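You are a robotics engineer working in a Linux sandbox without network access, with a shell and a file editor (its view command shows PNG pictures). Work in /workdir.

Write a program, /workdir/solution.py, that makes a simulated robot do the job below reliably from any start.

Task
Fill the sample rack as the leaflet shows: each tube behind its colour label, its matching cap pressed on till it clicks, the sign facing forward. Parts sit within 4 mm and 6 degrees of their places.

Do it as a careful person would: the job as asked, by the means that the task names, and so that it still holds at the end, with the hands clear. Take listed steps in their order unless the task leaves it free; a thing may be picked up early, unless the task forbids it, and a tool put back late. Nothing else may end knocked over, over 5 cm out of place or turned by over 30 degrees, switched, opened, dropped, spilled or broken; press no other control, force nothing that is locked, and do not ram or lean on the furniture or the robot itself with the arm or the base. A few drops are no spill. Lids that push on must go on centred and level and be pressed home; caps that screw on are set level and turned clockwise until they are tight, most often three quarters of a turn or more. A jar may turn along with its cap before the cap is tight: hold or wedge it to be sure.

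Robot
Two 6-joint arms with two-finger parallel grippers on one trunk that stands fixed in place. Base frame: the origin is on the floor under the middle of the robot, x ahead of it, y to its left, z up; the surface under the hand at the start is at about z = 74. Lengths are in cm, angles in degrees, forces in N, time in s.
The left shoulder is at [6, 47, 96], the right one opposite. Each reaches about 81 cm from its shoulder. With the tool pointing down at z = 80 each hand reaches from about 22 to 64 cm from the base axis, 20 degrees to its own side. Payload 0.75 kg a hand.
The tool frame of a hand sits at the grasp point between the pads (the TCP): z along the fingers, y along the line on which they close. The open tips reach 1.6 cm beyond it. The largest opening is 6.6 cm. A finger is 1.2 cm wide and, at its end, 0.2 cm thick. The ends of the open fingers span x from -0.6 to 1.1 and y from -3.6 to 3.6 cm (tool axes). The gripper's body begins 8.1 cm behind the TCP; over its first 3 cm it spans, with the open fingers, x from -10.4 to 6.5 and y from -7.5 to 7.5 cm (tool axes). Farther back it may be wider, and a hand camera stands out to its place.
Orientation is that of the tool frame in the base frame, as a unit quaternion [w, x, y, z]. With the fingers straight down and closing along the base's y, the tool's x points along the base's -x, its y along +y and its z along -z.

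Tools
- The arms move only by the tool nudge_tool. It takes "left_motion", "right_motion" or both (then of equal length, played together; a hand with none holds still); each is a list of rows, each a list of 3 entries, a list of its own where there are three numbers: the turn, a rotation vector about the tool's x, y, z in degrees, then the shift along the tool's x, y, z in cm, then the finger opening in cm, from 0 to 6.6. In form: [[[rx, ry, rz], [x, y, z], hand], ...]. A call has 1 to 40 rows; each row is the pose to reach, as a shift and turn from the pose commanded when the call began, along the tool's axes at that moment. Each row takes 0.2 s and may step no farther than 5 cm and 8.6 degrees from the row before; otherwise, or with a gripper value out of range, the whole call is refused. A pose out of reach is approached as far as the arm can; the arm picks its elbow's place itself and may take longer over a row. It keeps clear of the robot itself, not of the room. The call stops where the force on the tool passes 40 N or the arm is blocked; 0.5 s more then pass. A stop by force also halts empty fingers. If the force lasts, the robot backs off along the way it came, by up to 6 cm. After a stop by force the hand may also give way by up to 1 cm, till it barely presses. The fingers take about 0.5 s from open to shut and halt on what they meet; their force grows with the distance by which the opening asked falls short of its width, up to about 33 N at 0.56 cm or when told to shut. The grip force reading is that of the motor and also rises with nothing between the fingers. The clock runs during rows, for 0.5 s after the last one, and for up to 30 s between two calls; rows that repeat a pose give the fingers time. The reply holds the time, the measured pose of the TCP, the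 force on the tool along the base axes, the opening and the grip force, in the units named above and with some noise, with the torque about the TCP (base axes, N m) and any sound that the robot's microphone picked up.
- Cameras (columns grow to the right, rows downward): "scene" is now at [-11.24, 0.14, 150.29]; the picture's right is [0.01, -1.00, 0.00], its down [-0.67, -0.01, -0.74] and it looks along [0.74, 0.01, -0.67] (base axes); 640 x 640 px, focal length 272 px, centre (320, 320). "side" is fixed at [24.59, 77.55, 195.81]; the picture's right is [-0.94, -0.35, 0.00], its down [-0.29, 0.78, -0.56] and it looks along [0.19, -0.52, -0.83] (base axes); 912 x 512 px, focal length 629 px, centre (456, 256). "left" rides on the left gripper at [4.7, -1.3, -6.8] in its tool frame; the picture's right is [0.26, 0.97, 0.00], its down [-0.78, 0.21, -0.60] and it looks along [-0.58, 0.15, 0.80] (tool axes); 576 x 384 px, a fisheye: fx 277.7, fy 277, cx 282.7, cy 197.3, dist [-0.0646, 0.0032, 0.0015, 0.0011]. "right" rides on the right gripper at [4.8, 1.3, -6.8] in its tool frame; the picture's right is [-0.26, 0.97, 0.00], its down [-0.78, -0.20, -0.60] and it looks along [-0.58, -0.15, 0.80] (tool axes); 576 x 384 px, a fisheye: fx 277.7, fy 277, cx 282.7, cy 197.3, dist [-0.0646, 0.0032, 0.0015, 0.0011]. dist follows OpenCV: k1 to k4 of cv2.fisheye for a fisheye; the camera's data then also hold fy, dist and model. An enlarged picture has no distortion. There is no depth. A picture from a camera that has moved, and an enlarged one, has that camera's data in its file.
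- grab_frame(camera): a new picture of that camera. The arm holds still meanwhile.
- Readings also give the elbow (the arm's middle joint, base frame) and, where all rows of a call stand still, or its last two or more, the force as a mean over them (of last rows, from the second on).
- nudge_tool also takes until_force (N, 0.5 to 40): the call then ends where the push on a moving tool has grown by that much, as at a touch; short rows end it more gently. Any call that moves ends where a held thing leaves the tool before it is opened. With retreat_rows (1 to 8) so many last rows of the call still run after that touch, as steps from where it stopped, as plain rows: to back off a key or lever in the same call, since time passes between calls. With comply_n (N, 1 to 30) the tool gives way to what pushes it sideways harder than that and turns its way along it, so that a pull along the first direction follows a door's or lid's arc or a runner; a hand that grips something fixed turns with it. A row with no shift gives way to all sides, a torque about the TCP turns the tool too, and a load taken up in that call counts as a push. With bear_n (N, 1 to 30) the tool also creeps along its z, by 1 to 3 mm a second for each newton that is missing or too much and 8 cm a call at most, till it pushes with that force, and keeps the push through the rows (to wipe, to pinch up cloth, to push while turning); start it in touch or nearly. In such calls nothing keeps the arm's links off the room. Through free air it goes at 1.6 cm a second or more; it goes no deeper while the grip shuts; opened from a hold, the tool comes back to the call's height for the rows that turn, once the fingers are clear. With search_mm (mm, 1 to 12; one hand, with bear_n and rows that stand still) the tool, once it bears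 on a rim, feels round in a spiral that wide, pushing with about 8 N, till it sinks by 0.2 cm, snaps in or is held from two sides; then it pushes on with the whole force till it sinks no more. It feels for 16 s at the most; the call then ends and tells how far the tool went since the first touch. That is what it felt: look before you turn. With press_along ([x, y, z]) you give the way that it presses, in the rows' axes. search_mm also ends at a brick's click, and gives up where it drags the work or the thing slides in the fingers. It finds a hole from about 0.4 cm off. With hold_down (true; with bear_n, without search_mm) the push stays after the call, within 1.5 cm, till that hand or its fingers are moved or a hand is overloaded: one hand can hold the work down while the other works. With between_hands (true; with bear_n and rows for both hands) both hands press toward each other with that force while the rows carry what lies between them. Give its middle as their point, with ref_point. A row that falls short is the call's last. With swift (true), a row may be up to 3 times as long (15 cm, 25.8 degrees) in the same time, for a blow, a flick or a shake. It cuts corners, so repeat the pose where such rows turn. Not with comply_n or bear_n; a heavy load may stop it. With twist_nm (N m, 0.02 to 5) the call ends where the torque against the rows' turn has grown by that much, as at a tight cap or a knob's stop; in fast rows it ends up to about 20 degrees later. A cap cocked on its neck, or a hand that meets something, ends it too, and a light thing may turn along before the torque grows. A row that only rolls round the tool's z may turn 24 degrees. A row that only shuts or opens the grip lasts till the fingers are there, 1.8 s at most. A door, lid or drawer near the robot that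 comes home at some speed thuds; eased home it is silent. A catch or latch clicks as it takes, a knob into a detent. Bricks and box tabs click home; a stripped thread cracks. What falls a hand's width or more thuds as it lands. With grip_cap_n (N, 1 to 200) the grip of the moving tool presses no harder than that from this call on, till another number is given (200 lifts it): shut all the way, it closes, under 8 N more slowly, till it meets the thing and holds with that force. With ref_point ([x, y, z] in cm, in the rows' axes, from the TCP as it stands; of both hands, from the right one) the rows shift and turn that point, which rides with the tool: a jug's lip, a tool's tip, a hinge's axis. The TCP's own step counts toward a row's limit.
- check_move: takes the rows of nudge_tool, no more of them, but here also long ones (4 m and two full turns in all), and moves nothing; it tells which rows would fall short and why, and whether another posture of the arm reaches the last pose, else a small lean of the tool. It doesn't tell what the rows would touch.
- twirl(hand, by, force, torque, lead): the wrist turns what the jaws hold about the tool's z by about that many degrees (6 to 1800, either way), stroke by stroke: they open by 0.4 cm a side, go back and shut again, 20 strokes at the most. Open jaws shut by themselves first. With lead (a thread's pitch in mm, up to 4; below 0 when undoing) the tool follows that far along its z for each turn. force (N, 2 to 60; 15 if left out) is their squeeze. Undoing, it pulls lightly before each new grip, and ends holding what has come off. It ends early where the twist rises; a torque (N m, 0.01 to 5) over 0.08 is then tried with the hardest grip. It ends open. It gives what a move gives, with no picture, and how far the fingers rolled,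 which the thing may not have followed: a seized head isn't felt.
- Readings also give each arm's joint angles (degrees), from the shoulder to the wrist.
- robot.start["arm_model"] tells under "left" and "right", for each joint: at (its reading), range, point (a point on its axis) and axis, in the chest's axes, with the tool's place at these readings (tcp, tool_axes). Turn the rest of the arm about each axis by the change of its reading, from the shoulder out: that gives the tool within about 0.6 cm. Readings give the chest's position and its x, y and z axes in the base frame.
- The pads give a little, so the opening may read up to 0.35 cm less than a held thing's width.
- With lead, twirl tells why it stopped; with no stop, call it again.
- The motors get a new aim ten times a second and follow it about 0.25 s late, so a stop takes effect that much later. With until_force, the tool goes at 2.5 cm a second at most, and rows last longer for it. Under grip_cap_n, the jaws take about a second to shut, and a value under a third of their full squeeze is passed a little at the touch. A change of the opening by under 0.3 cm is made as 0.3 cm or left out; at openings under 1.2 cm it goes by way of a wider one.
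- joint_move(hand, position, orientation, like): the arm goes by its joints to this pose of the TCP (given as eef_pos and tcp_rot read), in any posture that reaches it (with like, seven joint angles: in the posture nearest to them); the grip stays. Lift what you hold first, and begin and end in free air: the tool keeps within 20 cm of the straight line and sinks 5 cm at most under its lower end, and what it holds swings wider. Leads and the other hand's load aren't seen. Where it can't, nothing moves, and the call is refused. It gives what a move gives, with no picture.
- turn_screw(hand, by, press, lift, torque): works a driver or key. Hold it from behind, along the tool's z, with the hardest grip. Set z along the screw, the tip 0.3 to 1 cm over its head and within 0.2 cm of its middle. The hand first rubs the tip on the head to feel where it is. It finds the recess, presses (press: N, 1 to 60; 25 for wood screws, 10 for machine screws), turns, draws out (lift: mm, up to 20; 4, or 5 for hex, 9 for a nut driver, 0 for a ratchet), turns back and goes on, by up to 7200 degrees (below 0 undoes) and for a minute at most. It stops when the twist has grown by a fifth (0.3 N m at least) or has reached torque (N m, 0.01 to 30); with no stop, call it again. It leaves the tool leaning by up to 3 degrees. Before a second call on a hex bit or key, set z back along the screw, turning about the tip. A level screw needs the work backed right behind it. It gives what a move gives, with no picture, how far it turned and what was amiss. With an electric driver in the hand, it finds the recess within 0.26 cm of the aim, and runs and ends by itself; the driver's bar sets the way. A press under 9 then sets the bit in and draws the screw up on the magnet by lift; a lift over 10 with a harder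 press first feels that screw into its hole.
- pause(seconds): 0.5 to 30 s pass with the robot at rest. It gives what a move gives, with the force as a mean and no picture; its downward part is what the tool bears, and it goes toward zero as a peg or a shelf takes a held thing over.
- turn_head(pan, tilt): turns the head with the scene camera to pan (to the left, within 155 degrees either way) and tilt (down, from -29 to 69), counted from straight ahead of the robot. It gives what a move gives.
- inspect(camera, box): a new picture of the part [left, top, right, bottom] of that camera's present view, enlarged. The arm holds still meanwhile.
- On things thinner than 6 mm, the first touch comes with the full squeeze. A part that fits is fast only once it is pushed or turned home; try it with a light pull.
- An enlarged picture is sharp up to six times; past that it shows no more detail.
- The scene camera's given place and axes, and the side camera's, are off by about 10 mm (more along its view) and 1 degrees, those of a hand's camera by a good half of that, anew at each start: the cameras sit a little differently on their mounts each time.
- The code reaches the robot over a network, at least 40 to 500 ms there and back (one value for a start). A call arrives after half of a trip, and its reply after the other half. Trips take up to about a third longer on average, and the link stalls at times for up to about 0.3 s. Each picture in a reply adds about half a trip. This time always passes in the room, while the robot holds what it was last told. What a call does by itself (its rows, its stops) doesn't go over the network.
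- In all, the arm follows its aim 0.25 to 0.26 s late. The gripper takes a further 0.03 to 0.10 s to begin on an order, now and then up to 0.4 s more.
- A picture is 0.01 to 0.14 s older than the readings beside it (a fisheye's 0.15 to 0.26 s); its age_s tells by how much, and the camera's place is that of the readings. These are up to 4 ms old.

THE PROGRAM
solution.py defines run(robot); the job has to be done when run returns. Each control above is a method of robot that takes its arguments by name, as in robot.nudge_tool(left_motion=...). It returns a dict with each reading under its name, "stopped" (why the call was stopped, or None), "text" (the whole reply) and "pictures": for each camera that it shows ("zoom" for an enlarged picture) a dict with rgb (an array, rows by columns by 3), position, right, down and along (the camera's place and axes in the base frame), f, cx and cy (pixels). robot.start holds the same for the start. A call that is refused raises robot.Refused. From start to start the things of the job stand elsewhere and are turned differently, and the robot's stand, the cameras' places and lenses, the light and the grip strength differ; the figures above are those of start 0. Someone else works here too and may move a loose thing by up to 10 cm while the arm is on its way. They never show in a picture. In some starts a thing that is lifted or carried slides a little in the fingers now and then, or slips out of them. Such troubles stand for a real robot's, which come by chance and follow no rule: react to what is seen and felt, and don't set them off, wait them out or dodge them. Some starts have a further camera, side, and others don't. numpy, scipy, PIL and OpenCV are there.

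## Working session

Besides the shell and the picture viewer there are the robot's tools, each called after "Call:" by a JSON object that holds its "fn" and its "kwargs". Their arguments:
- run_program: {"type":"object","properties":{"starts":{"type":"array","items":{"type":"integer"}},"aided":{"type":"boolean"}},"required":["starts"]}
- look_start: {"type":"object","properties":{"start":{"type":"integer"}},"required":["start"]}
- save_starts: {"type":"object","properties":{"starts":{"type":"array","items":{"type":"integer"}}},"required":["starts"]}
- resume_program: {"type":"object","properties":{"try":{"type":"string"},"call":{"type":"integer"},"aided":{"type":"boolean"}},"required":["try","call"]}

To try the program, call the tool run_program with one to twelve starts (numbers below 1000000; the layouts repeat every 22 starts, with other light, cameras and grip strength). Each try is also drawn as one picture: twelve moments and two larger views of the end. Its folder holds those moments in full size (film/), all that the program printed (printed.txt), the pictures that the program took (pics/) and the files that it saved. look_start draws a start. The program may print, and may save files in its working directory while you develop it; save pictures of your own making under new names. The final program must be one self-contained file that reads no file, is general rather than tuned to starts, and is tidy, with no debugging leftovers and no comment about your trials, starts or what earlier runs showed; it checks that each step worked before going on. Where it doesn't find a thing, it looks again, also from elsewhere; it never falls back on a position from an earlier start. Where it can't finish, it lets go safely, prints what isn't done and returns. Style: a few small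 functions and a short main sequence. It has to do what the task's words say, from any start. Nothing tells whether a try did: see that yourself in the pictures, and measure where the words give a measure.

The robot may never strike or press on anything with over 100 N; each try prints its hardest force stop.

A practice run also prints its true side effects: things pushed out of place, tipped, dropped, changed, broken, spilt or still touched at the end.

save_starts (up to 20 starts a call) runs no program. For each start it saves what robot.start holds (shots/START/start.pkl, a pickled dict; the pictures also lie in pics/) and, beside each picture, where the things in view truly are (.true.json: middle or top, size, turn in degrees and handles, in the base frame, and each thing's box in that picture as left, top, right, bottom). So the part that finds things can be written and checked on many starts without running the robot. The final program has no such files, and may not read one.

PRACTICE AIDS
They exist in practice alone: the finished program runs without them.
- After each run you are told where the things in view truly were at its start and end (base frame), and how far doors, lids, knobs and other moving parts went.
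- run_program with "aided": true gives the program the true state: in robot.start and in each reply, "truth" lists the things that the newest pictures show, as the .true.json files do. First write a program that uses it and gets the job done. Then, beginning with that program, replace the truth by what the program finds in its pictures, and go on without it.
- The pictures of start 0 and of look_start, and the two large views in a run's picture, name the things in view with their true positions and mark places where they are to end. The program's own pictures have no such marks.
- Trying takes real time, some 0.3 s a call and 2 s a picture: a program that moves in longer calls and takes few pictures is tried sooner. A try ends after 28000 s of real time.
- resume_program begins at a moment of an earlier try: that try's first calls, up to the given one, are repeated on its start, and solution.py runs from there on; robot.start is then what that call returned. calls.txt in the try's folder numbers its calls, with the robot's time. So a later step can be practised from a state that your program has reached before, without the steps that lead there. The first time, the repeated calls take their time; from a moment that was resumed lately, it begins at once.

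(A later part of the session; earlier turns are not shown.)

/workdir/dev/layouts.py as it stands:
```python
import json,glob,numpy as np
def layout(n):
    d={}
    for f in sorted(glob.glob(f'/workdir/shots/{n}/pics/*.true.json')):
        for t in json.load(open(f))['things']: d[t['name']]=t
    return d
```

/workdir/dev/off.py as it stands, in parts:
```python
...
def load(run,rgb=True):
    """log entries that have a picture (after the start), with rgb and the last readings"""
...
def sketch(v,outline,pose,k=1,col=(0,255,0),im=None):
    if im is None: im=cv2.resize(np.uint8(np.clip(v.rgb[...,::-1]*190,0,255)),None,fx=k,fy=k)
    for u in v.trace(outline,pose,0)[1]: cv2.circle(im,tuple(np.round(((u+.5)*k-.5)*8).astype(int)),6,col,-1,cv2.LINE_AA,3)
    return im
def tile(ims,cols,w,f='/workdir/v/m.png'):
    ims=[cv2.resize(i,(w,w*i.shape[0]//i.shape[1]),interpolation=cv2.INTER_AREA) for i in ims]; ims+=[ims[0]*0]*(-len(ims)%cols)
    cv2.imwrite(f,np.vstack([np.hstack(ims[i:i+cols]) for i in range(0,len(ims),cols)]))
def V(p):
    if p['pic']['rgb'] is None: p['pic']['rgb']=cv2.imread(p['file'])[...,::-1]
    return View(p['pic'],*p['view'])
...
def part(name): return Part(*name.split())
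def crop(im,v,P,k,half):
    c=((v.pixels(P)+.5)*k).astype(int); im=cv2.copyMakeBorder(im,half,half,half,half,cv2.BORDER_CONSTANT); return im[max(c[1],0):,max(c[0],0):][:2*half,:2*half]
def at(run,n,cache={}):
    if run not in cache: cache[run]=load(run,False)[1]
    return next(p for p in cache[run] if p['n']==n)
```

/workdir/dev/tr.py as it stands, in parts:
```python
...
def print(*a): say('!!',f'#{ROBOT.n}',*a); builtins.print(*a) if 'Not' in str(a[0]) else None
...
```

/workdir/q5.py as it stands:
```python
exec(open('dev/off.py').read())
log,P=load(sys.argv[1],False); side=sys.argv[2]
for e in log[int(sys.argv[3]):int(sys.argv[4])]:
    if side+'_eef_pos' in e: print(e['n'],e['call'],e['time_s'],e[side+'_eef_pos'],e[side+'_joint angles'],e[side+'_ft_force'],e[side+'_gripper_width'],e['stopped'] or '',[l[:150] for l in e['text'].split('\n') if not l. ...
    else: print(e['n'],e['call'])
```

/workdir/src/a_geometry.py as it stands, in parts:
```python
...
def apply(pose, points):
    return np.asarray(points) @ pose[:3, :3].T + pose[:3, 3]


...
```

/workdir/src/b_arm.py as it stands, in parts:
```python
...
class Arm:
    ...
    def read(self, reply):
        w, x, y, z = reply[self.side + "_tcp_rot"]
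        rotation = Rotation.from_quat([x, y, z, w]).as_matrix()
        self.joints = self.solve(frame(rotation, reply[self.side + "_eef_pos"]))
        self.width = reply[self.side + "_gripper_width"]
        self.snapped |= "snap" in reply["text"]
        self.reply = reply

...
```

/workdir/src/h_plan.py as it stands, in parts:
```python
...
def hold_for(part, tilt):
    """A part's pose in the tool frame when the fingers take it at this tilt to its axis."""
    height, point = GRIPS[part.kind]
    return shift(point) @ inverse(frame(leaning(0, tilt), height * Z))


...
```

```bash
cd /workdir && grep -E "^#[0-9]+ (==|seated|hover|in) " runs/022_start11/out.txt | cut -c1-140 | head -36; grep -E "survey" runs/022_start11/out.txt | cut -c1-140 | head -14
```

```text
#2 == prepare play [0.00 0.00 0.00 0.00] [0.00 0.00 0.00 0.00]
#48 == bring_rack play [0.30 0.01 -0.23 0.18] [0.33 -0.04 -0.05 0.22]
#176 == calibrate play [0.32 -0.16 -0.03 0.23] [0.47 -0.24 -0.21 0.24]
#204 == read_labels play [0.29 -0.16 -0.09 0.31] [0.26 -0.09 -0.18 0.28]
#205 == add_part green tube play [0.29 -0.16 -0.09 0.31] [0.26 -0.09 -0.18 0.28]
#237 hover [-0.01 -0.44 3.46] lean 12 true [-0.11 -0.42 3.35] tilt 11 [1.5, -2.4, 5.3]  
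#238 in [0.01 0.04 0.17] lean 0 true [0.02 0.07 0.05] tilt 2 [-0.3, 0.9, 6.3]  
#243 seated green tube [0.08 -0.02 0.04] sup 0.63 ([38.5, 8.6, 83.0], 0)
#243 == add_part pink tube play [0.32 -0.26 -0.11 0.31] [0.26 -0.09 -0.18 0.28]
#260 hover [-0.05 0.36 3.54] lean 12 true [-0.41 -0.06 5.06] tilt 14 [-10.6, -13.6, -2.1]  
#261 in [0.30 -0.04 1.05] lean 1 true [-0.20 -0.13 2.55] tilt 6 [-3.5, -7.0, 10.0]  
#272 hover [-0.13 0.55 3.33] lean 12 true [-0.63 -0.06 5.56] tilt 14 [9.7, 12.3, -1.1]  
#273 in [0.07 0.01 0.35] lean 1 true [-0.39 -0.10 2.55] tilt 7 [-0.6, -1.9, 6.1]  
#278 seated pink tube [-0.00 0.10 -0.00] sup 0.07 ([39.5, 4.7, 83.5], 52)
#279 seated pink tube [-0.00 -0.03 0.00] sup 0.10 ([39.5, 4.7, 83.5], 52)
#280 seated pink tube [0.00 -0.09 -0.00] sup 0.17 ([39.5, 4.7, 83.5], 52)
#283 seated pink tube [0.00 0.00 0.00] sup 0.16 ([39.5, 4.7, 83.5], 52)
#286 seated pink tube [-0.06 0.02 0.00] sup 0.22 ([39.5, 4.7, 83.5], 52)
#289 seated pink tube [-0.04 -0.02 -0.00] sup 0.10 ([39.5, 4.7, 83.5], 52)
#292 seated pink tube [0.13 0.00 0.03] sup 0.45 ([39.5, 4.7, 83.5], 52)
#292 == add_part orange tube play [0.41 -0.24 -0.01 0.19] [0.37 -0.18 -0.18 0.17]
#315 == add_part orange tube play [0.35 -0.28 -0.05 0.02] [0.37 -0.18 -0.18 0.17]
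#334 hover [-0.08 -0.41 3.60] lean 7 true [-0.26 -0.34 3.58] tilt 6 [3.5, -5.3, 3.9]  
#335 in [-0.02 0.05 0.12] lean 0 true [-0.12 0.07 0.05] tilt 2 [-10.4, 19.2, 0.4]  
#340 seated orange tube [0.23 -0.03 0.22] sup 0.70 ([38.4, -4.3, 83.0], 0)
#340 == add_part purple tube play [0.48 -0.13 -0.09 0.03] [0.37 -0.18 -0.18 0.17]
#358 hover [0.02 -0.42 3.45] lean 12 true [-0.20 -0.54 3.45] tilt 13 [0.9, 3.3, 3.8]  
#359 in [0.11 0.11 0.09] lean 0 true [-0.09 0.04 0.15] tilt 1 [1.8, 2.7, 4.5]  
#364 seated purple tube [-0.00 -0.15 -0.00] sup 0.60 ([38.3, -11.0, 83.0], 0)
#364 == add_part green cap play [0.48 -0.13 -0.09 0.03] [0.40 0.03 -0.20 0.06]
#381 hover [-0.02 0.39 2.00] lean 12 true [-0.11 0.36 2.07] tilt 12 [2.1, 4.3, 5.2]  
#382 in [0.26 0.34 1.04] lean 1 true [0.16 0.26 1.15] tilt 1 [-8.9, -16.8, 3.2]  
#388 hover [0.00 0.37 2.01] lean 12 true [-0.19 0.30 2.17] tilt 12 [2.4, 3.6, 5.4]  
#389 in [0.32 0.38 0.97] lean 1 true [0.17 0.26 1.05] tilt 3 [-5.0, -5.8, 5.3]  
#395 hover [-0.03 0.45 1.98] lean 12 true [-0.32 0.31 2.07] tilt 12 [1.4, 2.8, 3.7]  
#396 in [0.25 -0.03 0.99] lean 1 true [-0.03 -0.15 1.05] tilt 7 [3.1, 4.6, 9.7]  
#51 survey 3 rack [56.85 -1.97] -92.3 true [56.20 -1.50] -92
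#73 survey 3 rack [56.85 -1.97] -92.3 true [56.20 -1.50] -92
#93 survey 3 rack [56.85 -1.97] -92.3 true [56.20 -1.50] -92
#115 survey 3 rack [56.85 -1.97] -92.3 true [56.20 -1.50] -92
#136 survey 3 rack [56.85 -1.97] -92.3 true [56.20 -1.50] -92
#158 survey 3 rack [41.40 -2.67] -102.0 true [40.90 -2.40] -101
#176 survey 3 rack [36.11 -1.61] -83.4 true [35.60 -1.40] -83
#208 survey 3 rack [36.27 -1.55] -83.5 true [35.60 -1.40] -83
#224 survey 3 rack [37.21 0.31] -90.9 true [36.50 0.50] -90
#246 survey 3 rack [37.21 0.31] -90.9 true [36.50 0.50] -90
#295 survey 3 rack [37.21 0.31] -90.9 true [36.50 0.50] -90 pink tube [39.13 1.90 78.20] true [39.5, 4.7, 83.5] tilt 52
#319 survey 3 rack [37.21 0.30] -90.9 true [36.50 0.50] -90 pink tube [39.13 1.90 78.20] true [39.5, 4.7, 83.5] tilt 52
#343 survey 3 rack [37.20 0.31] -90.9 true [36.50 0.50] -90 pink tube [39.13 1.90 78.20] true [39.5, 4.8, 83.5] tilt 52
#367 survey 3 rack [37.20 0.31] -90.9 true [36.50 0.50] -90 pink tube [39.13 1.90 78.20] true [39.5, 4.8, 83.5] tilt 52
```

```bash
cd /workdir && sed -n '/^#243 ==/,/^#292 ==/p' runs/022_start11/out.txt | cut -c1-170 | grep -v seated; python q5.py 022_start11 right 250 276 | cut -c1-140;  python q5.py 022_start0 left 160 164 | cut -c1-140; python q5.py 022_start0 left 176 200 | cut -c1-140 | grep nudge
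```

```text
#243 == add_part pink tube play [0.32 -0.26 -0.11 0.31] [0.26 -0.09 -0.18 0.28]
#246 survey 3 rack [37.21 0.31] -90.9 true [36.50 0.50] -90
#248 locate pink tube [54.90 -38.18] moved [-0.10 0.02] sup 1.00 vs true [0.30 -0.38]
#250 locate pink tube [54.86 -38.13] moved [-0.04 0.06] sup 1.00 vs true [0.26 -0.33]
#253 hold r pink tube tilt 22 w 2.55 fit [-2.57 0.25 0.68] sup 0.87 true-mine [0.26 0.35 -0.14] tilt 1 vs 0
#257 hold r pink tube tilt 19 w 2.55 fit [-2.67 0.24 0.70] sup 0.69 true-mine [0.47 0.41 -1.08] tilt 3 vs 0
#257 rack [37.02 0.20 73.92] yaw -91.0 lean 0.3 sup 0.93
#260 hover [-0.05 0.36 3.54] lean 12 true [-0.41 -0.06 5.06] tilt 14 [-10.6, -13.6, -2.1]  
#261 in [0.30 -0.04 1.05] lean 1 true [-0.20 -0.13 2.55] tilt 6 [-3.5, -7.0, 10.0]  
#265 hold r pink tube tilt 17 w 2.55 fit [-0.50 0.18 0.67] sup 0.66 true-mine [0.36 0.41 -1.79] tilt 7 vs 0
#265 rack [37.07 0.23 73.93] yaw -91.0 lean 0.2 sup 0.93
#272 hover [-0.13 0.55 3.33] lean 12 true [-0.63 -0.06 5.56] tilt 14 [9.7, 12.3, -1.1]  
#273 in [0.07 0.01 0.35] lean 1 true [-0.39 -0.10 2.55] tilt 7 [-0.6, -1.9, 6.1]  
#292 == add_part orange tube play [0.41 -0.24 -0.01 0.19] [0.37 -0.18 -0.18 0.17]
250 inspect
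251 nudge_tool 437.1 [54.78, -37.62, 81.87] [11.1, 27.8, 0.0, 102.4, -1.3, 27.8, 1.0] [3.3, 0.3, 4.5] 5.43  []
252 nudge_tool 438.7 [54.78, -37.63, 81.84] [11.1, 27.9, 0.0, 102.4, -1.4, 27.7, 1.0] [2.5, 1.3, 6.9] 2.55  []
253 inspect
254 nudge_tool 441.6 [54.74, -37.82, 98.57] [11.2, 13.7, 0.0, 89.0, -1.5, 55.4, 1.3] [-0.8, 0.0, -7.2] 2.55  []
255 nudge_tool 445.1 [38.66, 2.06, 98.95] [60.9, 40.0, 0.0, 45.0, -13.8, 80.3, 41.6] [-10.9, -20.8, -7.4] 2.55  []
256 nudge_tool 446.9 [38.61, 2.2, 93.93] [61.0, 40.2, 0.0, 54.4, -14.4, 71.0, 43.6] [1.0, 3.1, 3.8] 2.55  []
257 inspect
258 nudge_tool 449.3 [39.1, 0.62, 91.95] [55.6, 34.6, 0.0, 68.1, -1.4, 57.4, 37.4] [10.4, 18.2, -1.1] 2.55  []
259 nudge_tool 450.9 [38.94, 0.73, 90.69] [55.8, 34.9, 0.0, 70.2, -1.4, 54.5, 37.7] [2.0, 2.3, 4.4] 2.55  []
260 nudge_tool 452.3 [39.1, 0.61, 90.76] [55.5, 35.0, 0.0, 69.8, -1.1, 55.0, 37.3] [-10.6, -13.6, -2.1] 2.55  []
261 nudge_tool 458.3 [38.78, 2.15, 88.58] [60.4, 43.3, 0.0, 58.7, -13.5, 64.7, 44.3] [-3.5, -7.0, 10.0] 2.55  []
262 nudge_tool 460.8 [38.55, 2.25, 99.67] [60.6, 42.5, 0.0, 38.8, -12.0, 85.3, 40.0] [-12.5, -20.5, -7.4] 2.55  []
263 nudge_tool 462.4 [38.92, 2.21, 99.23] [59.3, 41.5, 0.0, 41.2, -9.1, 82.7, 29.4] [13.3, 23.5, 4.9] 2.55  []
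264 nudge_tool 464.0 [38.77, 2.18, 94.22] [59.4, 40.8, 0.0, 52.1, -9.6, 72.8, 30.7] [13.3, 21.3, 1.3] 2.55  []
265 inspect
266 nudge_tool 466.4 [39.46, 0.71, 92.5] [54.0, 35.4, 0.0, 65.5, 3.3, 60.0, 24.1] [11.7, 16.7, -0.1] 2.55  []
267 nudge_tool 468.0 [39.55, 0.67, 91.36] [53.9, 35.9, 0.0, 66.8, 3.4, 58.0, 23.9] [1.1, 2.3, 5.1] 2.55  []
268 nudge_tool 469.5 [39.3, 0.62, 90.88] [54.0, 35.9, 0.0, 67.7, 3.7, 57.3, 23.7] [12.7, 16.2, -0.3] 2.55  []
269 nudge_tool 470.9 [39.31, 0.76, 91.25] [54.0, 35.9, 0.0, 67.1, 3.9, 57.9, 23.7] [-1.1, -1.9, -7.9] 2.55  []
270 nudge_tool 472.3 [39.35, 0.62, 90.91] [54.0, 35.8, 0.0, 67.9, 3.5, 57.1, 23.7] [12.0, 15.4, -1.0] 2.55  []
271 nudge_tool 473.7 [39.3, 0.76, 91.4] [54.0, 35.8, 0.0, 67.0, 3.8, 58.0, 23.7] [0.9, 1.9, -5.9] 2.55  []
272 nudge_tool 475.1 [39.27, 0.73, 91.2] [54.0, 35.7, 0.0, 67.5, 3.8, 57.4, 23.7] [9.7, 12.3, -1.1] 2.55  []
273 nudge_tool 481.1 [38.63, 2.11, 88.56] [59.4, 42.2, 0.0, 60.4, -9.9, 62.9, 32.3] [-0.6, -1.9, 6.1] 2.55  []
274 nudge_tool 482.4 [38.66, 2.23, 88.56] [59.4, 42.2, 0.0, 60.4, -9.9, 62.6, 32.3] [7.6, 13.1, 3.3] 2.55  []
275 nudge_tool 484.8 [38.68, 2.27, 88.55] [59.4, 42.2, 0.0, 60.5, -9.9, 62.3, 32.3] [2.8, 5.2, 1.9] 4.45  []
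160 inspect
161 nudge_tool 234.6 [58.08, 9.31, 90.49] [38.0, 46.0, 0.0, 52.3, -8.1, 55.6, 9.6] [-15.5, 12.4, -0.9] 0.0  []
162 nudge_tool 236.2 [59.31, 8.83, 87.52] [37.5, 47.6, 0.0, 56.6, -9.0, 45.1, 10.2] [2.0, 0.3, 24.1] 0.0  []
163 inspect
177 nudge_tool 261.3 [47.99, 1.09, 80.19] [48.7, 53.1, 0.0, 56.8, -4.7, 51.5, 2.7] [1.9, -2.6, 3.5] 0.0  []
178 nudge_tool 263.3 [47.92, 1.01, 77.88] [48.8, 55.4, 0.0, 56.9, -4.8, 49.1, 2.7] [2.0, -2.6, 4.1] 0.0  []
179 nudge_tool 264.5 [47.93, 0.99, 77.77] [48.9, 55.2, 0.0, 57.6, -5.3, 48.2, 3.2] [16.4, -13.2, 5.8] 0.0  []
180 nudge_tool 265.6 [47.53, 1.05, 77.82] [49.3, 54.6, 0.0, 58.7, -5.7, 47.9, 3.2] [23.4, -12.2, 1.4] 0.0  []
181 nudge_tool 266.8 [46.23, 0.77, 77.87] [50.5, 53.7, 0.0, 60.3, -6.3, 48.3, 3.5] [24.9, -7.9, 4.1] 0.0  []
182 nudge_tool 268.0 [46.21, 0.7, 77.9] [50.5, 53.5, 0.0, 60.5, -6.3, 47.9, 3.7] [26.9, 2.2, 6.6] 0.0  []
183 nudge_tool 269.2 [45.81, 0.65, 78.02] [50.6, 52.6, 0.0, 62.3, -5.5, 46.4, 5.2] [-9.5, 10.7, 0.2] 0.0 stopped in row 3 (left hand): the a
184 nudge_tool 270.2 [46.01, 0.45, 78.45] [50.6, 52.6, 0.0, 61.5, -5.5, 47.0, 5.2] [0.1, 1.3, -4.3] 0.0  []
185 nudge_tool 272.4 [46.31, 0.36, 91.51] [50.7, 43.5, 0.0, 53.2, -5.2, 63.3, 4.8] [0.3, -0.1, -6.5] 0.0  []
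186 nudge_tool 276.4 [29.02, 47.62, 106.14] [0.8, -26.4, 0.0, 115.4, -2.7, 88.1, -1.5] [10.2, -0.9, 3.1] 0.0  []
190 nudge_tool 284.7 [53.35, 10.02, 91.78] [39.5, 39.4, 0.0, 60.0, -5.3, 60.8, 4.8] [-12.8, 11.7, -1.5] 0.0  []
191 nudge_tool 286.1 [53.57, 9.54, 87.69] [39.7, 42.4, 0.0, 62.6, -5.3, 54.8, 4.8] [1.8, -2.1, 4.8] 0.0  []
193 nudge_tool 288.2 [53.37, 9.44, 84.86] [39.8, 44.1, 0.0, 65.0, -5.6, 50.6, 5.4] [2.5, -1.8, 4.1] 0.0  []
194 nudge_tool 289.4 [53.46, 9.57, 84.81] [39.7, 44.2, 0.0, 65.1, -5.6, 50.6, 5.3] [1.9, -2.6, 4.4] 0.0  []
195 nudge_tool 290.5 [53.31, 9.56, 84.64] [39.8, 44.2, 0.0, 65.4, -5.8, 50.4, 5.6] [3.4, -4.0, 2.3] 0.0  []
196 nudge_tool 291.7 [53.36, 9.66, 84.6] [39.7, 44.2, 0.0, 65.4, -5.8, 50.5, 5.4] [-7.1, 5.9, 1.3] 0.0  []
197 nudge_tool 292.9 [53.5, 9.63, 84.75] [39.7, 44.3, 0.0, 65.0, -5.7, 50.6, 5.3] [-7.4, 5.0, 1.8] 0.0  []
198 nudge_tool 294.0 [53.5, 9.52, 84.79] [39.8, 44.4, 0.0, 64.7, -5.9, 50.8, 5.6] [2.9, -2.1, 4.2] 0.0  []
199 nudge_tool 296.6 [53.51, 9.39, 82.74] [39.8, 46.1, 0.0, 65.6, -6.0, 47.9, 5.8] [1.9, -2.3, 4.4] 0.0  []
```

```bash
cd /workdir && python - <<'E'
import pickle,glob
for f in sorted(glob.glob('runs/*/log.pkl')):
    try: log=pickle.load(open(f,'rb'))
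    except Exception: continue
    for e in log:
        if e.get('stopped'): print(f[5:-8],e.get('n'),e['stopped'][:330])
E
cat > q4.py <<'E'
exec(open('dev/off.py').read())
ims=[]
for run,n in (('022_start11',253),('022_start11',257),('022_start11',265),('022_start11',379)):
    p=at(run,n); v=V(p); nt=p['note']; Q=part(nt[1])
    im=sketch(v,Q.outline,nt[3],2,(0,255,255)); im=sketch(v,Q.outline,v.hand@nt[2],2,(255,0,255),im)
    ims.append(crop(im,v,apply(nt[3],Q.height*.75*Z),2,280)[:,130:430])
    lay=cv2.resize(np.uint8(np.dstack([v.layers[Q.layer]]*3)*255),None,fx=2,fy=2)
    if n==253: ims.append(crop(lay,v,apply(nt[3],Q.height*.75*Z),2,280)[:,130:430])
tile(ims,5,280)
E
python q4.py
```

```text
004_start11 None stopped in row 8 (left hand): the force on the tool changed by as much as was asked; the commanded pose now lies on the row's line, as far along as the tool got
005_start11 None stopped in row 10 (left hand): the force on the tool changed by as much as was asked; the commanded pose now lies on the row's line, as far along as the tool got
012_start19 51 stopped in row 2 (left hand): it sank and bears again, or is held from two sides; the commanded pose is now the measured one
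012_start19 67 stopped in row 2 (left hand): it sank and bears again, or is held from two sides; the commanded pose is now the measured one
015_start7 18 stopped in row 3 (left hand): the held thing left the tool; the commanded pose is now the measured one
017_start11 35 stopped in row 6 (left hand): the force on the tool passed its limit at 40 N (the readings are from after the stop); the commanded pose is now the measured one
017_start11 36 stopped in row 4 (left hand): the force on the tool passed its limit at 40 N (the readings are from after the stop); the commanded pose is now the measured one
021_start0 217 stopped in row 3 (left hand): the arm was blocked (hand on something outside); the commanded pose is now the measured one
021_start7 573 stopped in row 4 (left hand): the force on the tool passed its limit at 47 N (the readings are from after the stop); the commanded pose is now the measured one
022_start0 183 stopped in row 3 (left hand): the arm was blocked (hand on something outside); the commanded pose is now the measured one
022_start16 176 stopped in row 3 (right hand): the force on the tool passed its limit at 40 N (the readings are from after the stop); the commanded pose is now the measured oneTraceback (most recent call last):
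  File "/workdir/q4.py", line 4, in <module>
    p=at(run,n); v=V(p); nt=p['note']; Q=part(nt[1])
                                         ~~~~^^^^^^^
  File "<string>", line 43, in part
AttributeError: 'numpy.ndarray' object has no attribute 'split'
```

View /workdir/v/m.png

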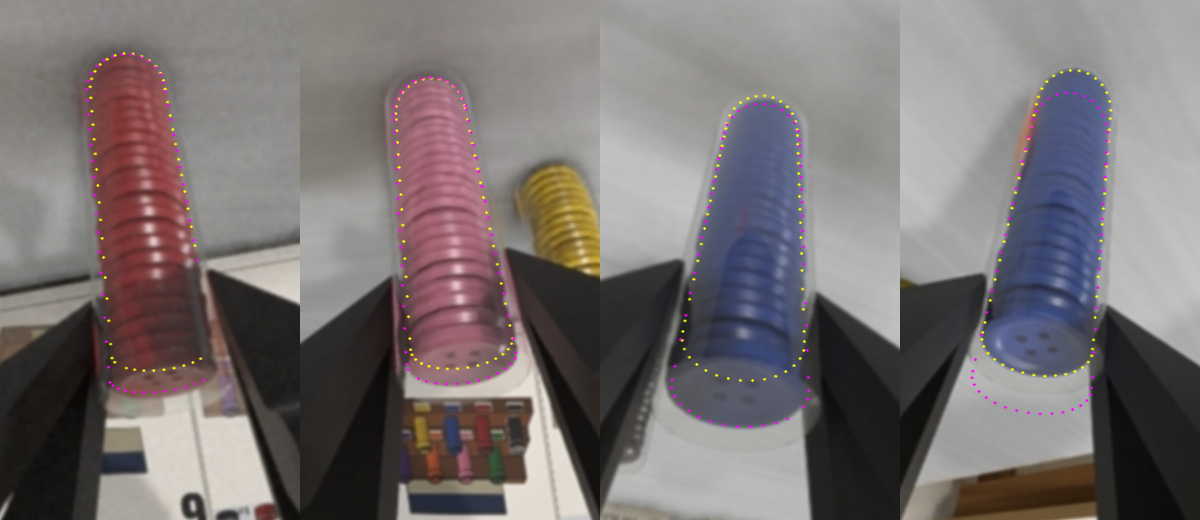

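```bash
cd /workdir && grep -E "^#(16[5-9]|17[0-9]) " runs/022_start16/out.txt | cut -c1-150; grep -E "^#(9[0-9]|10[0-9]|11[0-2]) " runs/022_start16/out.txt | cut -c1-150; grep -E "^#(9[0-9]|10[0-9]) " runs/022_start5/out.txt | cut -c1-150; cat > q4.py <<'E'
exec(open('dev/off.py').read())
ims=[]
for run,n,nm,t in (('022_start11',253,'pink tube',22),('022_start11',257,'pink tube',22),('022_start11',265,'pink tube',22),('022_start11',379,'green cap',30)):
    p=at(run,n); v=V(p); Q=part(nm); P=v.hand@hold_for(Q,t)
    im=sketch(v,Q.outline,P,2,(255,0,255))
    ims.append(crop(im,v,apply(P,Q.height*.75*Z),2,280)[:,130:430])
    lay=cv2.resize(np.uint8(np.dstack([v.layers[Q.layer]]*3)*255),None,fx=2,fy=2)
    if n==253: ims.append(crop(lay,v,apply(P,Q.height*.75*Z),2,280)[:,130:430])
tile(ims,5,280)
E
python q4.py
```

```text
#165 pin r tilt 24 [0.58 0.50 -0.05] [17.2, 17.8, 0.7] [46.4, 3.1, 79.9] -32.0 0 
#166 pin r tilt 24 [0.02 0.14 0.10] [15.9, 16.5, -0.5] [45.8, 2.4, 79.9] -36.0 0 
#167 pin r tilt 24 [-0.06 0.18 0.20] [15.7, 17.2, 0.3] [45.4, 1.9, 79.9] -38.0 0 
#168 pin r tilt 24 [-0.01 0.25 0.27] [15.7, 19.7, 1.1] [45.1, 1.5, 79.9] -40.0 0 
#169 pin r tilt 24 [-0.03 0.25 0.37] [12.9, 17.5, 1.4] [44.4, 0.3, 79.9] -44.0 0 
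#170 pin r tilt 24 [0.06 0.23 0.43] [12.8, 20.0, 4.0] [43.7, -0.9, 79.9] -48.0 0 
#171 pin r tilt 24 [0.18 0.19 0.47] [14.3, 20.8, 5.4] [43.1, -2.2, 79.9] -52.0 0 
#172 pin r tilt 24 [0.37 0.22 0.51] [14.4, 21.2, 9.2] [42.4, -3.5, 79.9] -55.0 0 
#173 pin r tilt 24 [0.22 0.14 0.54] [16.4, 22.2, 11.8] [41.5, -5.0, 79.9] -60.0 0 
#174 pin r tilt 24 [0.30 0.32 0.55] [16.0, 24.3, 14.6] [40.8, -6.2, 79.9] -63.0 0 
#175 pin r tilt 24 [0.32 0.46 0.56] [19.0, 26.0, 20.5] [40.0, -7.6, 79.9] -66.0 0 
#97 survey 3 rack [55.17 -5.72] 5.3 true [55.00 -5.90] 5
#99 locate yellow cap [56.15 8.99] moved [0.45 0.29] sup 1.00 vs true [0.05 0.19]
#101 locate yellow cap [55.90 7.74] moved [-0.25 -1.25] sup 0.00 vs true [-7.80 -3.46]
#106 == bring_rack play [0.47 -0.06 -0.22 0.14] [0.39 -0.33 -0.07 0.16]
#110 survey 3 rack [55.17 -5.72] 5.3 true [55.00 -5.90] 5
#93 survey 3 rack [62.02 -11.54] -101.3 true [61.90 -10.80] -101
#95 locate yellow cap [32.84 0.85] moved [0.24 -0.15] sup 1.00 vs true [0.24 -0.35]
#97 locate yellow cap [34.34 -0.40] moved [1.50 -1.25] sup 0.00 vs true [4.24 -10.10]
#102 == bring_rack play [0.29 0.01 -0.46 0.23] [0.38 0.11 -0.10 0.14]
#107 survey 3 rack [62.02 -11.54] -101.3 true [61.90 -10.80] -101
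```

View /workdir/v/m.png

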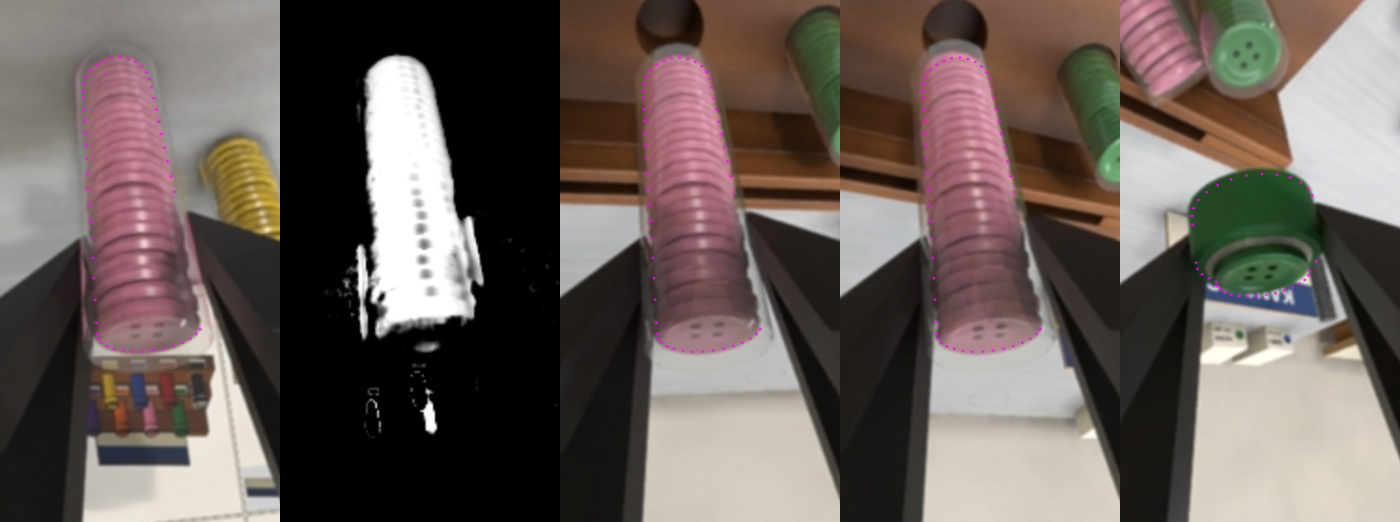

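```bash
cd /workdir; ls; wc -l src/*.py; cat mk.sh; cat res.py
```

```text
__pycache__
a1.py
a2.py
a3.py
a4.py
a5.py
a6.py
a7.py
all_truth.txt
b1.py
b2.py
b3.py
b4.py
b5.py
b6.py
cal.pkl
cal2.pkl
col.pkl
dev
fing.pkl
geo.py
geo2.py
m1.py
m10.py
m11.py
m2.py
m3.py
m4.py
m5.py
m6.py
m7.py
m8.py
m9.py
mk.sh
mont.py
obs.pkl
obs2.pkl
p0.py
p1.py
p2.py
p3.py
p4.py
p5.py
p6.py
p7.py
p8.py
pics
q1.py
q2.py
q3.py
q4.py
q5.py
q6.py
q7.py
q8.py
q9.py
res.py
runs
shots
solution.py
src
src_021
start0
v
   76 src/a_geometry.py
  163 src/b_arm.py
  120 src/c_things.py
  149 src/d_view.py
  113 src/e_cameras.py
   46 src/f_find.py
  159 src/g_bench.py
   58 src/h_plan.py
  168 src/i_parts.py
  131 src/j_rack.py
  148 src/k_sign.py
   85 src/z_main.py
 1416 total
#!/bin/sh
cd /workdir; cat src/*.py dev/dbg.py "$@" > solution.py; python -m py_compile solution.py
"""python res.py RUN CALL [extra.py]: builds a solution.py that goes on from that step"""
import sys,pickle,os,base64,zlib
log=pickle.load(open(f'/workdir/runs/{sys.argv[1]}/log.pkl','rb'))
S=next(e['state'] for e in log if e['n']==int(sys.argv[2]) and 'state' in e)
open('/tmp/state.py','w').write(f"import base64,zlib\nSTATE=pickle.loads(zlib.decompress(base64.b64decode({base64.b64encode(zlib.compress(pickle.dumps(S)))!r})))\n")
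os.system('/workdir/mk.sh dev/tr.py /tmp/state.py '+' '.join(sys.argv[3:]))
```

```bash
cd /workdir; cat src/a_geometry.py src/b_arm.py src/c_things.py
```

```text
import itertools

import cv2
import numpy as np
from scipy.optimize import least_squares, linear_sum_assignment
from scipy.spatial.transform import Rotation

X, Y, Z = np.eye(3)


# ---------------------------------------------------------------- frames

def turn(axis, degrees):
    return cv2.Rodrigues(np.radians(degrees) * np.asarray(axis, float))[0]


def frame(rotation=np.eye(3), position=(0, 0, 0)):
    pose = np.eye(4)
    pose[:3, :3], pose[:3, 3] = rotation, position
    return pose


def shift(vector):
    return frame(position=vector)


def inverse(pose):
    return frame(pose[:3, :3].T, -pose[:3, :3].T @ pose[:3, 3])


def apply(pose, points):
    return np.asarray(points) @ pose[:3, :3].T + pose[:3, 3]


def twist(vector):
    """The pose for a rotation vector (degrees) followed by a shift (cm)."""
    return frame(turn(vector[:3], 1), vector[3:6])


def untwist(pose):
    return np.r_[Rotation.from_matrix(pose[:3, :3]).as_rotvec(degrees=True), pose[:3, 3]]


def norm(vectors):
    return np.linalg.norm(vectors, axis=-1)


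def unit(vectors):
    return vectors / (norm(vectors)[..., None] + 1e-12)


def wrap(degrees):
    return (degrees + 180) % 360 - 180


def bearing(vector):
    return np.degrees(np.arctan2(vector[1], vector[0]))


def angle(a, b):
    return np.degrees(np.arccos(np.clip(unit(a) @ unit(b), -1, 1)))


def swing(a, b):
    """The shortest rotation that takes direction a to direction b."""
    return turn(unit(np.cross(a, b)), angle(a, b))


def between(start, end, share):
    step = untwist(inverse(start) @ end)
    return start @ twist(step * share)


def leaning(azimuth, tilt):
    """Tool axes with the fingers leaning from straight down toward an azimuth."""
    return turn(Z, azimuth) @ turn(Y, 180 - tilt)


# ---------------------------------------------------------------- arms

UPPER_ARM, FOREARM, HAND, ELBOW_BEND, LONGEST = 30.594, 30.0, 19.97, 11.31, 60.0
JOINT_LOW = np.array([-170, -98, 20, -165, 5, -168])
JOINT_HIGH = np.array([170, 68.5, 165, 165, 120, 168])
JOINT_PLAY = np.array([[-0.1, -0.6, -0.7, -0.1, -0.3, -0.1], [0.1, 0.55, -0.1, 0.1, 0.1, 0.1]])
SHOULDER_LOAD = np.outer([-0.044, -0.016], [0, 1, 0, 0, 0, 0])


class Mishap(Exception):
    """A step went wrong."""


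class Arm:
    """One arm. Poses are true ones: the joint readings plus the calibrated offsets."""

    def __init__(self, robot, side):
        self.robot, self.side = robot, side
        self.sign = 1 if side == "left" else -1
        self.shoulder = np.array([6, 47.0 * self.sign, 96])
        self.offset = np.zeros(6)
        self.play, self.snapped = JOINT_PLAY.copy(), False
        self.read(robot.start)
        self.aim, self.opening = self.joints.copy(), 6.6

    def forward(self, q):
        base = turn(Z, -self.sign * q[0])
        fore = base @ turn(Y, q[1] + q[2])
        tool = fore @ turn(Z, -self.sign * q[3]) @ turn(Y, q[4]) @ turn(Z, -self.sign * q[5])
        elbow = self.shoulder + UPPER_ARM * (base @ turn(Y, q[1] + ELBOW_BEND))[:, 2]
        return frame(tool, elbow + FOREARM * fore[:, 2] + HAND * tool[:, 2])

    def solve(self, pose):
        """Joint angles for a pose, with the elbow up and the wrist bent down."""
        wrist = pose[:3, 3] - HAND * pose[:3, 2] - self.shoulder
        span, azimuth = norm(wrist), bearing(wrist)
        cosines = [(UPPER_ARM ** 2 + span ** 2 - FOREARM ** 2) / (2 * UPPER_ARM * span),
                   (span ** 2 - UPPER_ARM ** 2 - FOREARM ** 2) / (2 * UPPER_ARM * FOREARM)]
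        lift, bend = np.degrees(np.arccos(np.clip(cosines, -1, 1)))
        upper = angle(wrist, Z) - lift
        rest = (turn(Z, azimuth) @ turn(Y, upper + bend)).T @ pose[:3, :3]
        return np.array([-self.sign * azimuth, upper - ELBOW_BEND, bend + ELBOW_BEND,
                         -self.sign * bearing(rest[:, 2]), angle(rest[:, 2], Z),
                         -self.sign * bearing(rest[2] * [-1, 1, 0])])

    def margin(self, pose):
        """Degrees between the joints at a pose and their limits; negative where out of reach."""
        q = self.solve(pose)
        return min((q - JOINT_LOW).min(), (JOINT_HIGH - q).min())

    def drawn_in(self, pose):
        """A pose shifted toward the shoulder as far as needed to be in reach."""
        wrist = pose[:3, 3] - HAND * pose[:3, 2] - self.shoulder
        excess = norm(wrist[:2]) - np.sqrt(max(LONGEST ** 2 - wrist[2] ** 2, 0))
        return shift(-max(excess, 0) * unit(wrist * (X + Y))) @ pose

    def read(self, reply):
        w, x, y, z = reply[self.side + "_tcp_rot"]
        rotation = Rotation.from_quat([x, y, z, w]).as_matrix()
        self.joints = self.solve(frame(rotation, reply[self.side + "_eef_pos"]))
        self.width = reply[self.side + "_gripper_width"]
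        self.snapped |= "snap" in reply["text"]
        self.reply = reply

    @property
    def pose(self):
        return self.forward(self.joints + self.offset)

    def slack(self, q):
        """How far the command lies from each joint as it creeps down (row 0) or up (row 1)."""
        reach = UPPER_ARM * np.sin(np.radians(q[1] + ELBOW_BEND)) + FOREARM * np.sin(np.radians(q[1] + q[2]))
        return self.play + reach * SHOULDER_LOAD

    def lead(self, path):
        """Joint commands along a path of true angles, and the way each joint turns last."""
        aims, last, way = [], self.joints, np.zeros(6)
        for q in np.array(path) - self.offset:
            way = np.where(abs(q - last) > 0.08, np.sign(q - last), way)
            ahead = np.choose(way > 0, self.slack(q))
            aims += [np.where(way == 0, self.aim, angles + ahead) for angles in ([q] if aims else [last, q])]
            last = np.where(abs(q - last) > 0.08, q, last)
        return aims, way

    def follow(self, path, free=True):
        """Follows a path of true joint angles; in free air it also learns the joints' play."""
        aims, way = self.lead(path)
        self.send(aims + aims[-1:])
        if free and self.reply["stopped"]:
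            raise Mishap(f"the {self.side} arm {self.reply['stopped']}")
        surplus = self.aim - self.joints - self.slack(self.joints)
        if free and abs(surplus).max() < 2:
            self.play += 0.5 * np.clip(surplus, -1, 1) * [way < 0, way > 0]
            self.play = np.clip(self.play, JOINT_PLAY - 0.7, JOINT_PLAY + 0.7)
            self.play += np.maximum(self.play[0] - self.play[1], 0) * [way > 0, way < 0] * [[-1], [1]]
        return self.reply

    def rows(self, aims):
        origin = inverse(self.forward(self.aim))
        steps = [untwist(origin @ self.forward(q)) for q in aims]
        return [[step[:3].tolist(), step[3:].tolist(), float(self.opening)] for step in steps]

    def send(self, aims, **options):
        """Plays joint commands, cut into rows and calls of allowed length."""
        fine = []
        for start, end in zip([self.aim] + list(aims), aims):
            for count in itertools.count(1):
                piece = np.linspace(start, end, count + 1)
                poses = [self.forward(q) for q in piece]
                steps = np.array([untwist(inverse(a) @ b) for a, b in zip(poses, poses[1:])])
                if norm(steps[:, :3]).max() < 7.5 and norm(steps[:, 3:]).max() < 4.5:
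                    break
            fine += list(piece[1:])
        for first in range(0, len(fine), 40):
            part = fine[first:first + 40]
            self.read(self.robot.nudge_tool(**{self.side + "_motion": self.rows(part)}, **options))
            self.aim = part[-1]
            if self.reply["stopped"]:
                self.aim = self.joints.copy()
                break
        return self.reply

    def line(self, goal, step=3.0):
        start = self.pose
        change = untwist(inverse(start) @ goal)
        count = int(max(norm(change[:3]) / 2, norm(change[3:])) / step) + 1
        return [self.solve(between(start, goal, (i + 1) / count)) for i in range(count)]

    def move(self, goal, step=3.0, free=True):
        return self.follow(self.line(goal, step), free)

    def travel(self, goal):
        return self.follow([self.solve(goal)])

    def anchor(self):
        """Makes the commanded pose known again by commanding the present one outright."""
        self.aim = self.joints + self.slack(self.joints).mean(0)
        pose = self.forward(self.aim)
        x, y, z, w = Rotation.from_matrix(pose[:3, :3]).as_quat()
        self.read(self.robot.joint_move(hand=self.side, position=pose[:3, 3].tolist(),
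                                        orientation=[w, x, y, z], like=np.insert(self.aim, 2, 0).tolist()))

    def settle(self, goal, point=(0, 0, 0), within=0.12, tries=5):
        """Brings a point that rides with the tool to where it lies at the goal pose."""
        for _ in range(tries):
            miss = apply(goal, point) - apply(self.pose, point)
            if norm(miss * [1, 1, 0.4]) < within and angle(goal[:3, 2], self.pose[:3, 2]) < 0.8:
                return True
            self.move(goal)
        return False

    def push(self, goal, rows=2):
        """Against a load: adds to the command what the tool still lacks of a goal."""
        aim = self.aim + self.solve(goal) - self.offset - self.joints
        return self.send([*np.linspace(self.aim, aim, rows + 1)[1:], aim])

    def relax(self):
        return self.send([self.joints + self.slack(self.joints).mean(0)] * 2)

    def grip(self, opening, **options):
        self.opening = opening
        return self.send([self.aim] * 3, **options)


# ---------------------------------------------------------------- the things and their outlines

TABLE = 74.0
COLOURS = ["green", "pink", "orange", "purple", "black", "red", "blue", "yellow"]
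WOOD, DARK, LIGHT, BARE = len(COLOURS) + np.arange(4)

# The rack's frame: x to the right, y to the back, z up from the table. Back row first.
RACK_PROFILE = np.array([(0, -7.3, 0), (0, -7.3, 3.6), (0, -1.3, 3.6), (0, -1.3, 6.8),
                         (0, 5.4, 6.8), (0, 5.4, 11.8), (0, 7.3, 11.8), (0, 7.3, 0)])
RACK_BLOCKS = np.array([[(-15, y, 0), (15, 7.3, z)] for _, y, z in RACK_PROFILE[1:6:2]])
HOLES = np.array([(x + 6.5 * i, y, z) for x, y, z in ((-8.125, 1.9, 6.8), (-11.375, -4.5, 3.6)) for i in range(4)])
LABELS = np.array([(x, -1.3, 5.4) if z > 5 else (x, -7.3, 2.2) for x, _, z in HOLES])
HOLE_RADIUS, HOLE_DEPTH = 1.39, 2.6
FINGER_CORNERS = np.array([(-0.08, 0, 1.5), (-1.68, 0.45, -3), (0.89, 0.19, 1.51), (1.52, 1.49, -1.5)])
SHAPES = {"tube": [(0.15, 9.0, 1.15)], "cap": [(0, 1.35, 1.6), (1.35, 1.9, 1.15)]}
SLOT, SLOT_HALF, SLOT_DEPTH = np.array([0, 6.35, 11.8]), np.array([10.15, 0.35, 0]), 1.8


def edge(start, end, inward, layer, count=None):
    """Rows of a point, its edge's direction, the way inward, and the picture layer that is high there."""
    start, end = np.array(start, float), np.array(end, float)
    count = count or int(norm(end - start) / 0.6) + 1
    points = start + np.outer((np.arange(count) + 0.5) / count, end - start)
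    return np.c_[points, np.tile(np.r_[unit(end - start), unit(np.array(inward)), layer], (count, 1))]


def arc(centre, radius, layer, first=0, last=360, count=28):
    angles = np.radians(first + (np.arange(count) + 0.5) / count * (last - first))
    outward = np.c_[np.cos(angles), np.sin(angles), 0 * angles]
    return np.c_[centre + radius * outward, np.cross(Z, outward), -outward, np.full(count, layer)]


def rectangle(centre, across, up, layer):
    return np.vstack([edge(centre + a - b, centre + a + b, -a, layer)
                      for a, b in ((across, up), (-across, up), (up, across), (-up, across))])


def crosses(blocks, starts, ends):
    """Which straight lines pass through any of these boxes."""
    limits = (blocks[:, :, None] + [[[0.03]], [[-0.03]]] - starts) / (ends - starts + 1e-9)
    return (limits.min(1).max(2).clip(0) < limits.max(1).min(2).clip(None, 1)).any(0)


def rack_outline(eye):
    faces, rims, marks = [-Y, Z, -Y, Z, -Y, Z, Y], [], []
    for i, (start, end) in enumerate(zip(RACK_PROFILE, RACK_PROFILE[1:])):
        sides = [(start + 15 * side, end + 15 * side, side) for side in (X, -X)]
        for a, b, other in sides + [(end - 15 * X, end + 15 * X, faces[(i + 1) % 7])] * (i in (0, 2, 4, 5)):
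            if (eye - a) @ faces[i] * ((eye - a) @ other) < 0:
                rims.append(edge(a, b, -faces[i] - other, WOOD))
    rims = np.vstack(rims)
    outside = rims[:, :3] - 0.15 * rims[:, 6:9]
    rims = rims[~crosses(RACK_BLOCKS, outside, 2 * outside - eye)]
    for hole, label in zip(HOLES, LABELS):
        marks += [arc(hole, HOLE_RADIUS, DARK)] * int(angle(eye - hole, Z) < 78)
        marks += [rectangle(label, 1.83 * X, 1.2 * Z, LIGHT)] * int(angle(eye - label, -Y) < 78)
    edges = np.vstack([rims, rectangle(SLOT, SLOT_HALF * X, SLOT_HALF * Y, DARK)] + marks)
    return edges[~crosses(RACK_BLOCKS, edges[:, :3], eye)]


def finger_outline(opening):
    low, inner_root, high, outer_root = FINGER_CORNERS + opening / 2 * Y
    edges = np.vstack([edge(low, inner_root, X + Y, DARK, 24), edge(high, outer_root, -X - Y, DARK, 20),
                       edge(low + X, low, Y - Z, DARK, 4)])
    return np.vstack([edges, edges * [1, -1, 1, 1, -1, 1, 1, -1, 1, 1]])


def sign_outline(eye):
    """The blue band along the top of the printed face."""
    return rectangle(np.array([0, -0.25, 7.42]), 10 * X, 2.08 * Z, COLOURS.index("blue"))


def lattice(block, step):
    """Points that fill a box."""
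    axes = [np.linspace(low, high, int(np.ceil((high - low) / step)) + 1) for low, high in np.transpose(block)]
    return np.stack(np.meshgrid(*axes), -1).reshape(-1, 3)


class Thing:
    """Boxes in a frame that sits in the middle of the thing's underside, each grown sideways by a radius."""

    def __init__(self, name, blocks, radius=0.0):
        self.name, self.blocks, self.radius = name, np.array(blocks, float), radius
        self.pose, self.done = None, False

    def hull(self, step=99):
        grown = self.blocks + np.outer([-1, 1], X + Y) * self.radius
        return np.vstack([lattice(block, step) for block in grown])

    def distance(self, points):
        local = apply(inverse(self.pose), points)
        outside = np.maximum(self.blocks[:, None, 0] - local, local - self.blocks[:, None, 1])
        return np.maximum(norm(outside[..., :2].clip(0)) - self.radius, outside[..., 2]).min(0)


class Part(Thing):
    """A tube or a cap."""

    def __init__(self, colour, kind):
        self.layer, self.kind, self.hole = COLOURS.index(colour), kind, None
        radius, self.height = (1.35, 9.5) if kind == "tube" else (1.6, 1.9)
        super().__init__(f"{colour} {kind}", [[(0, 0, 0), (0, 0, self.height)]], radius)

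    def outline(self, eye):
        """The silhouette of its coloured cylinders."""
        pieces = []
        for low, high, radius in SHAPES[self.kind]:
            pieces += [arc(z * Z, radius, self.layer) for z in (low, high)]
            aside = np.degrees(np.arccos(min(radius / (norm(eye[:2]) + 1e-6), 1)))
            for outward in (turn(Z, bearing(eye) + way * aside) @ X for way in (-1, 1)):
                pieces.append(edge(radius * outward + low * Z, radius * outward + high * Z, -outward, self.layer))
        edges = np.vstack(pieces)
        rays = edges[:, :3] - eye
        nearest, free = -rays[:, :2] @ eye[:2] / (norm(rays[:, :2]) ** 2 + 1e-9), True
        for low, high, radius in SHAPES[self.kind]:
            shares = np.sort((np.array([[low], [high]]) - eye[2]) / (rays[:, 2] + 1e-9), 0)
            free &= norm(eye[:2] + np.clip(nearest, *shares)[:, None] * rays[:, :2]) > radius - 0.005
        return edges[free]
```

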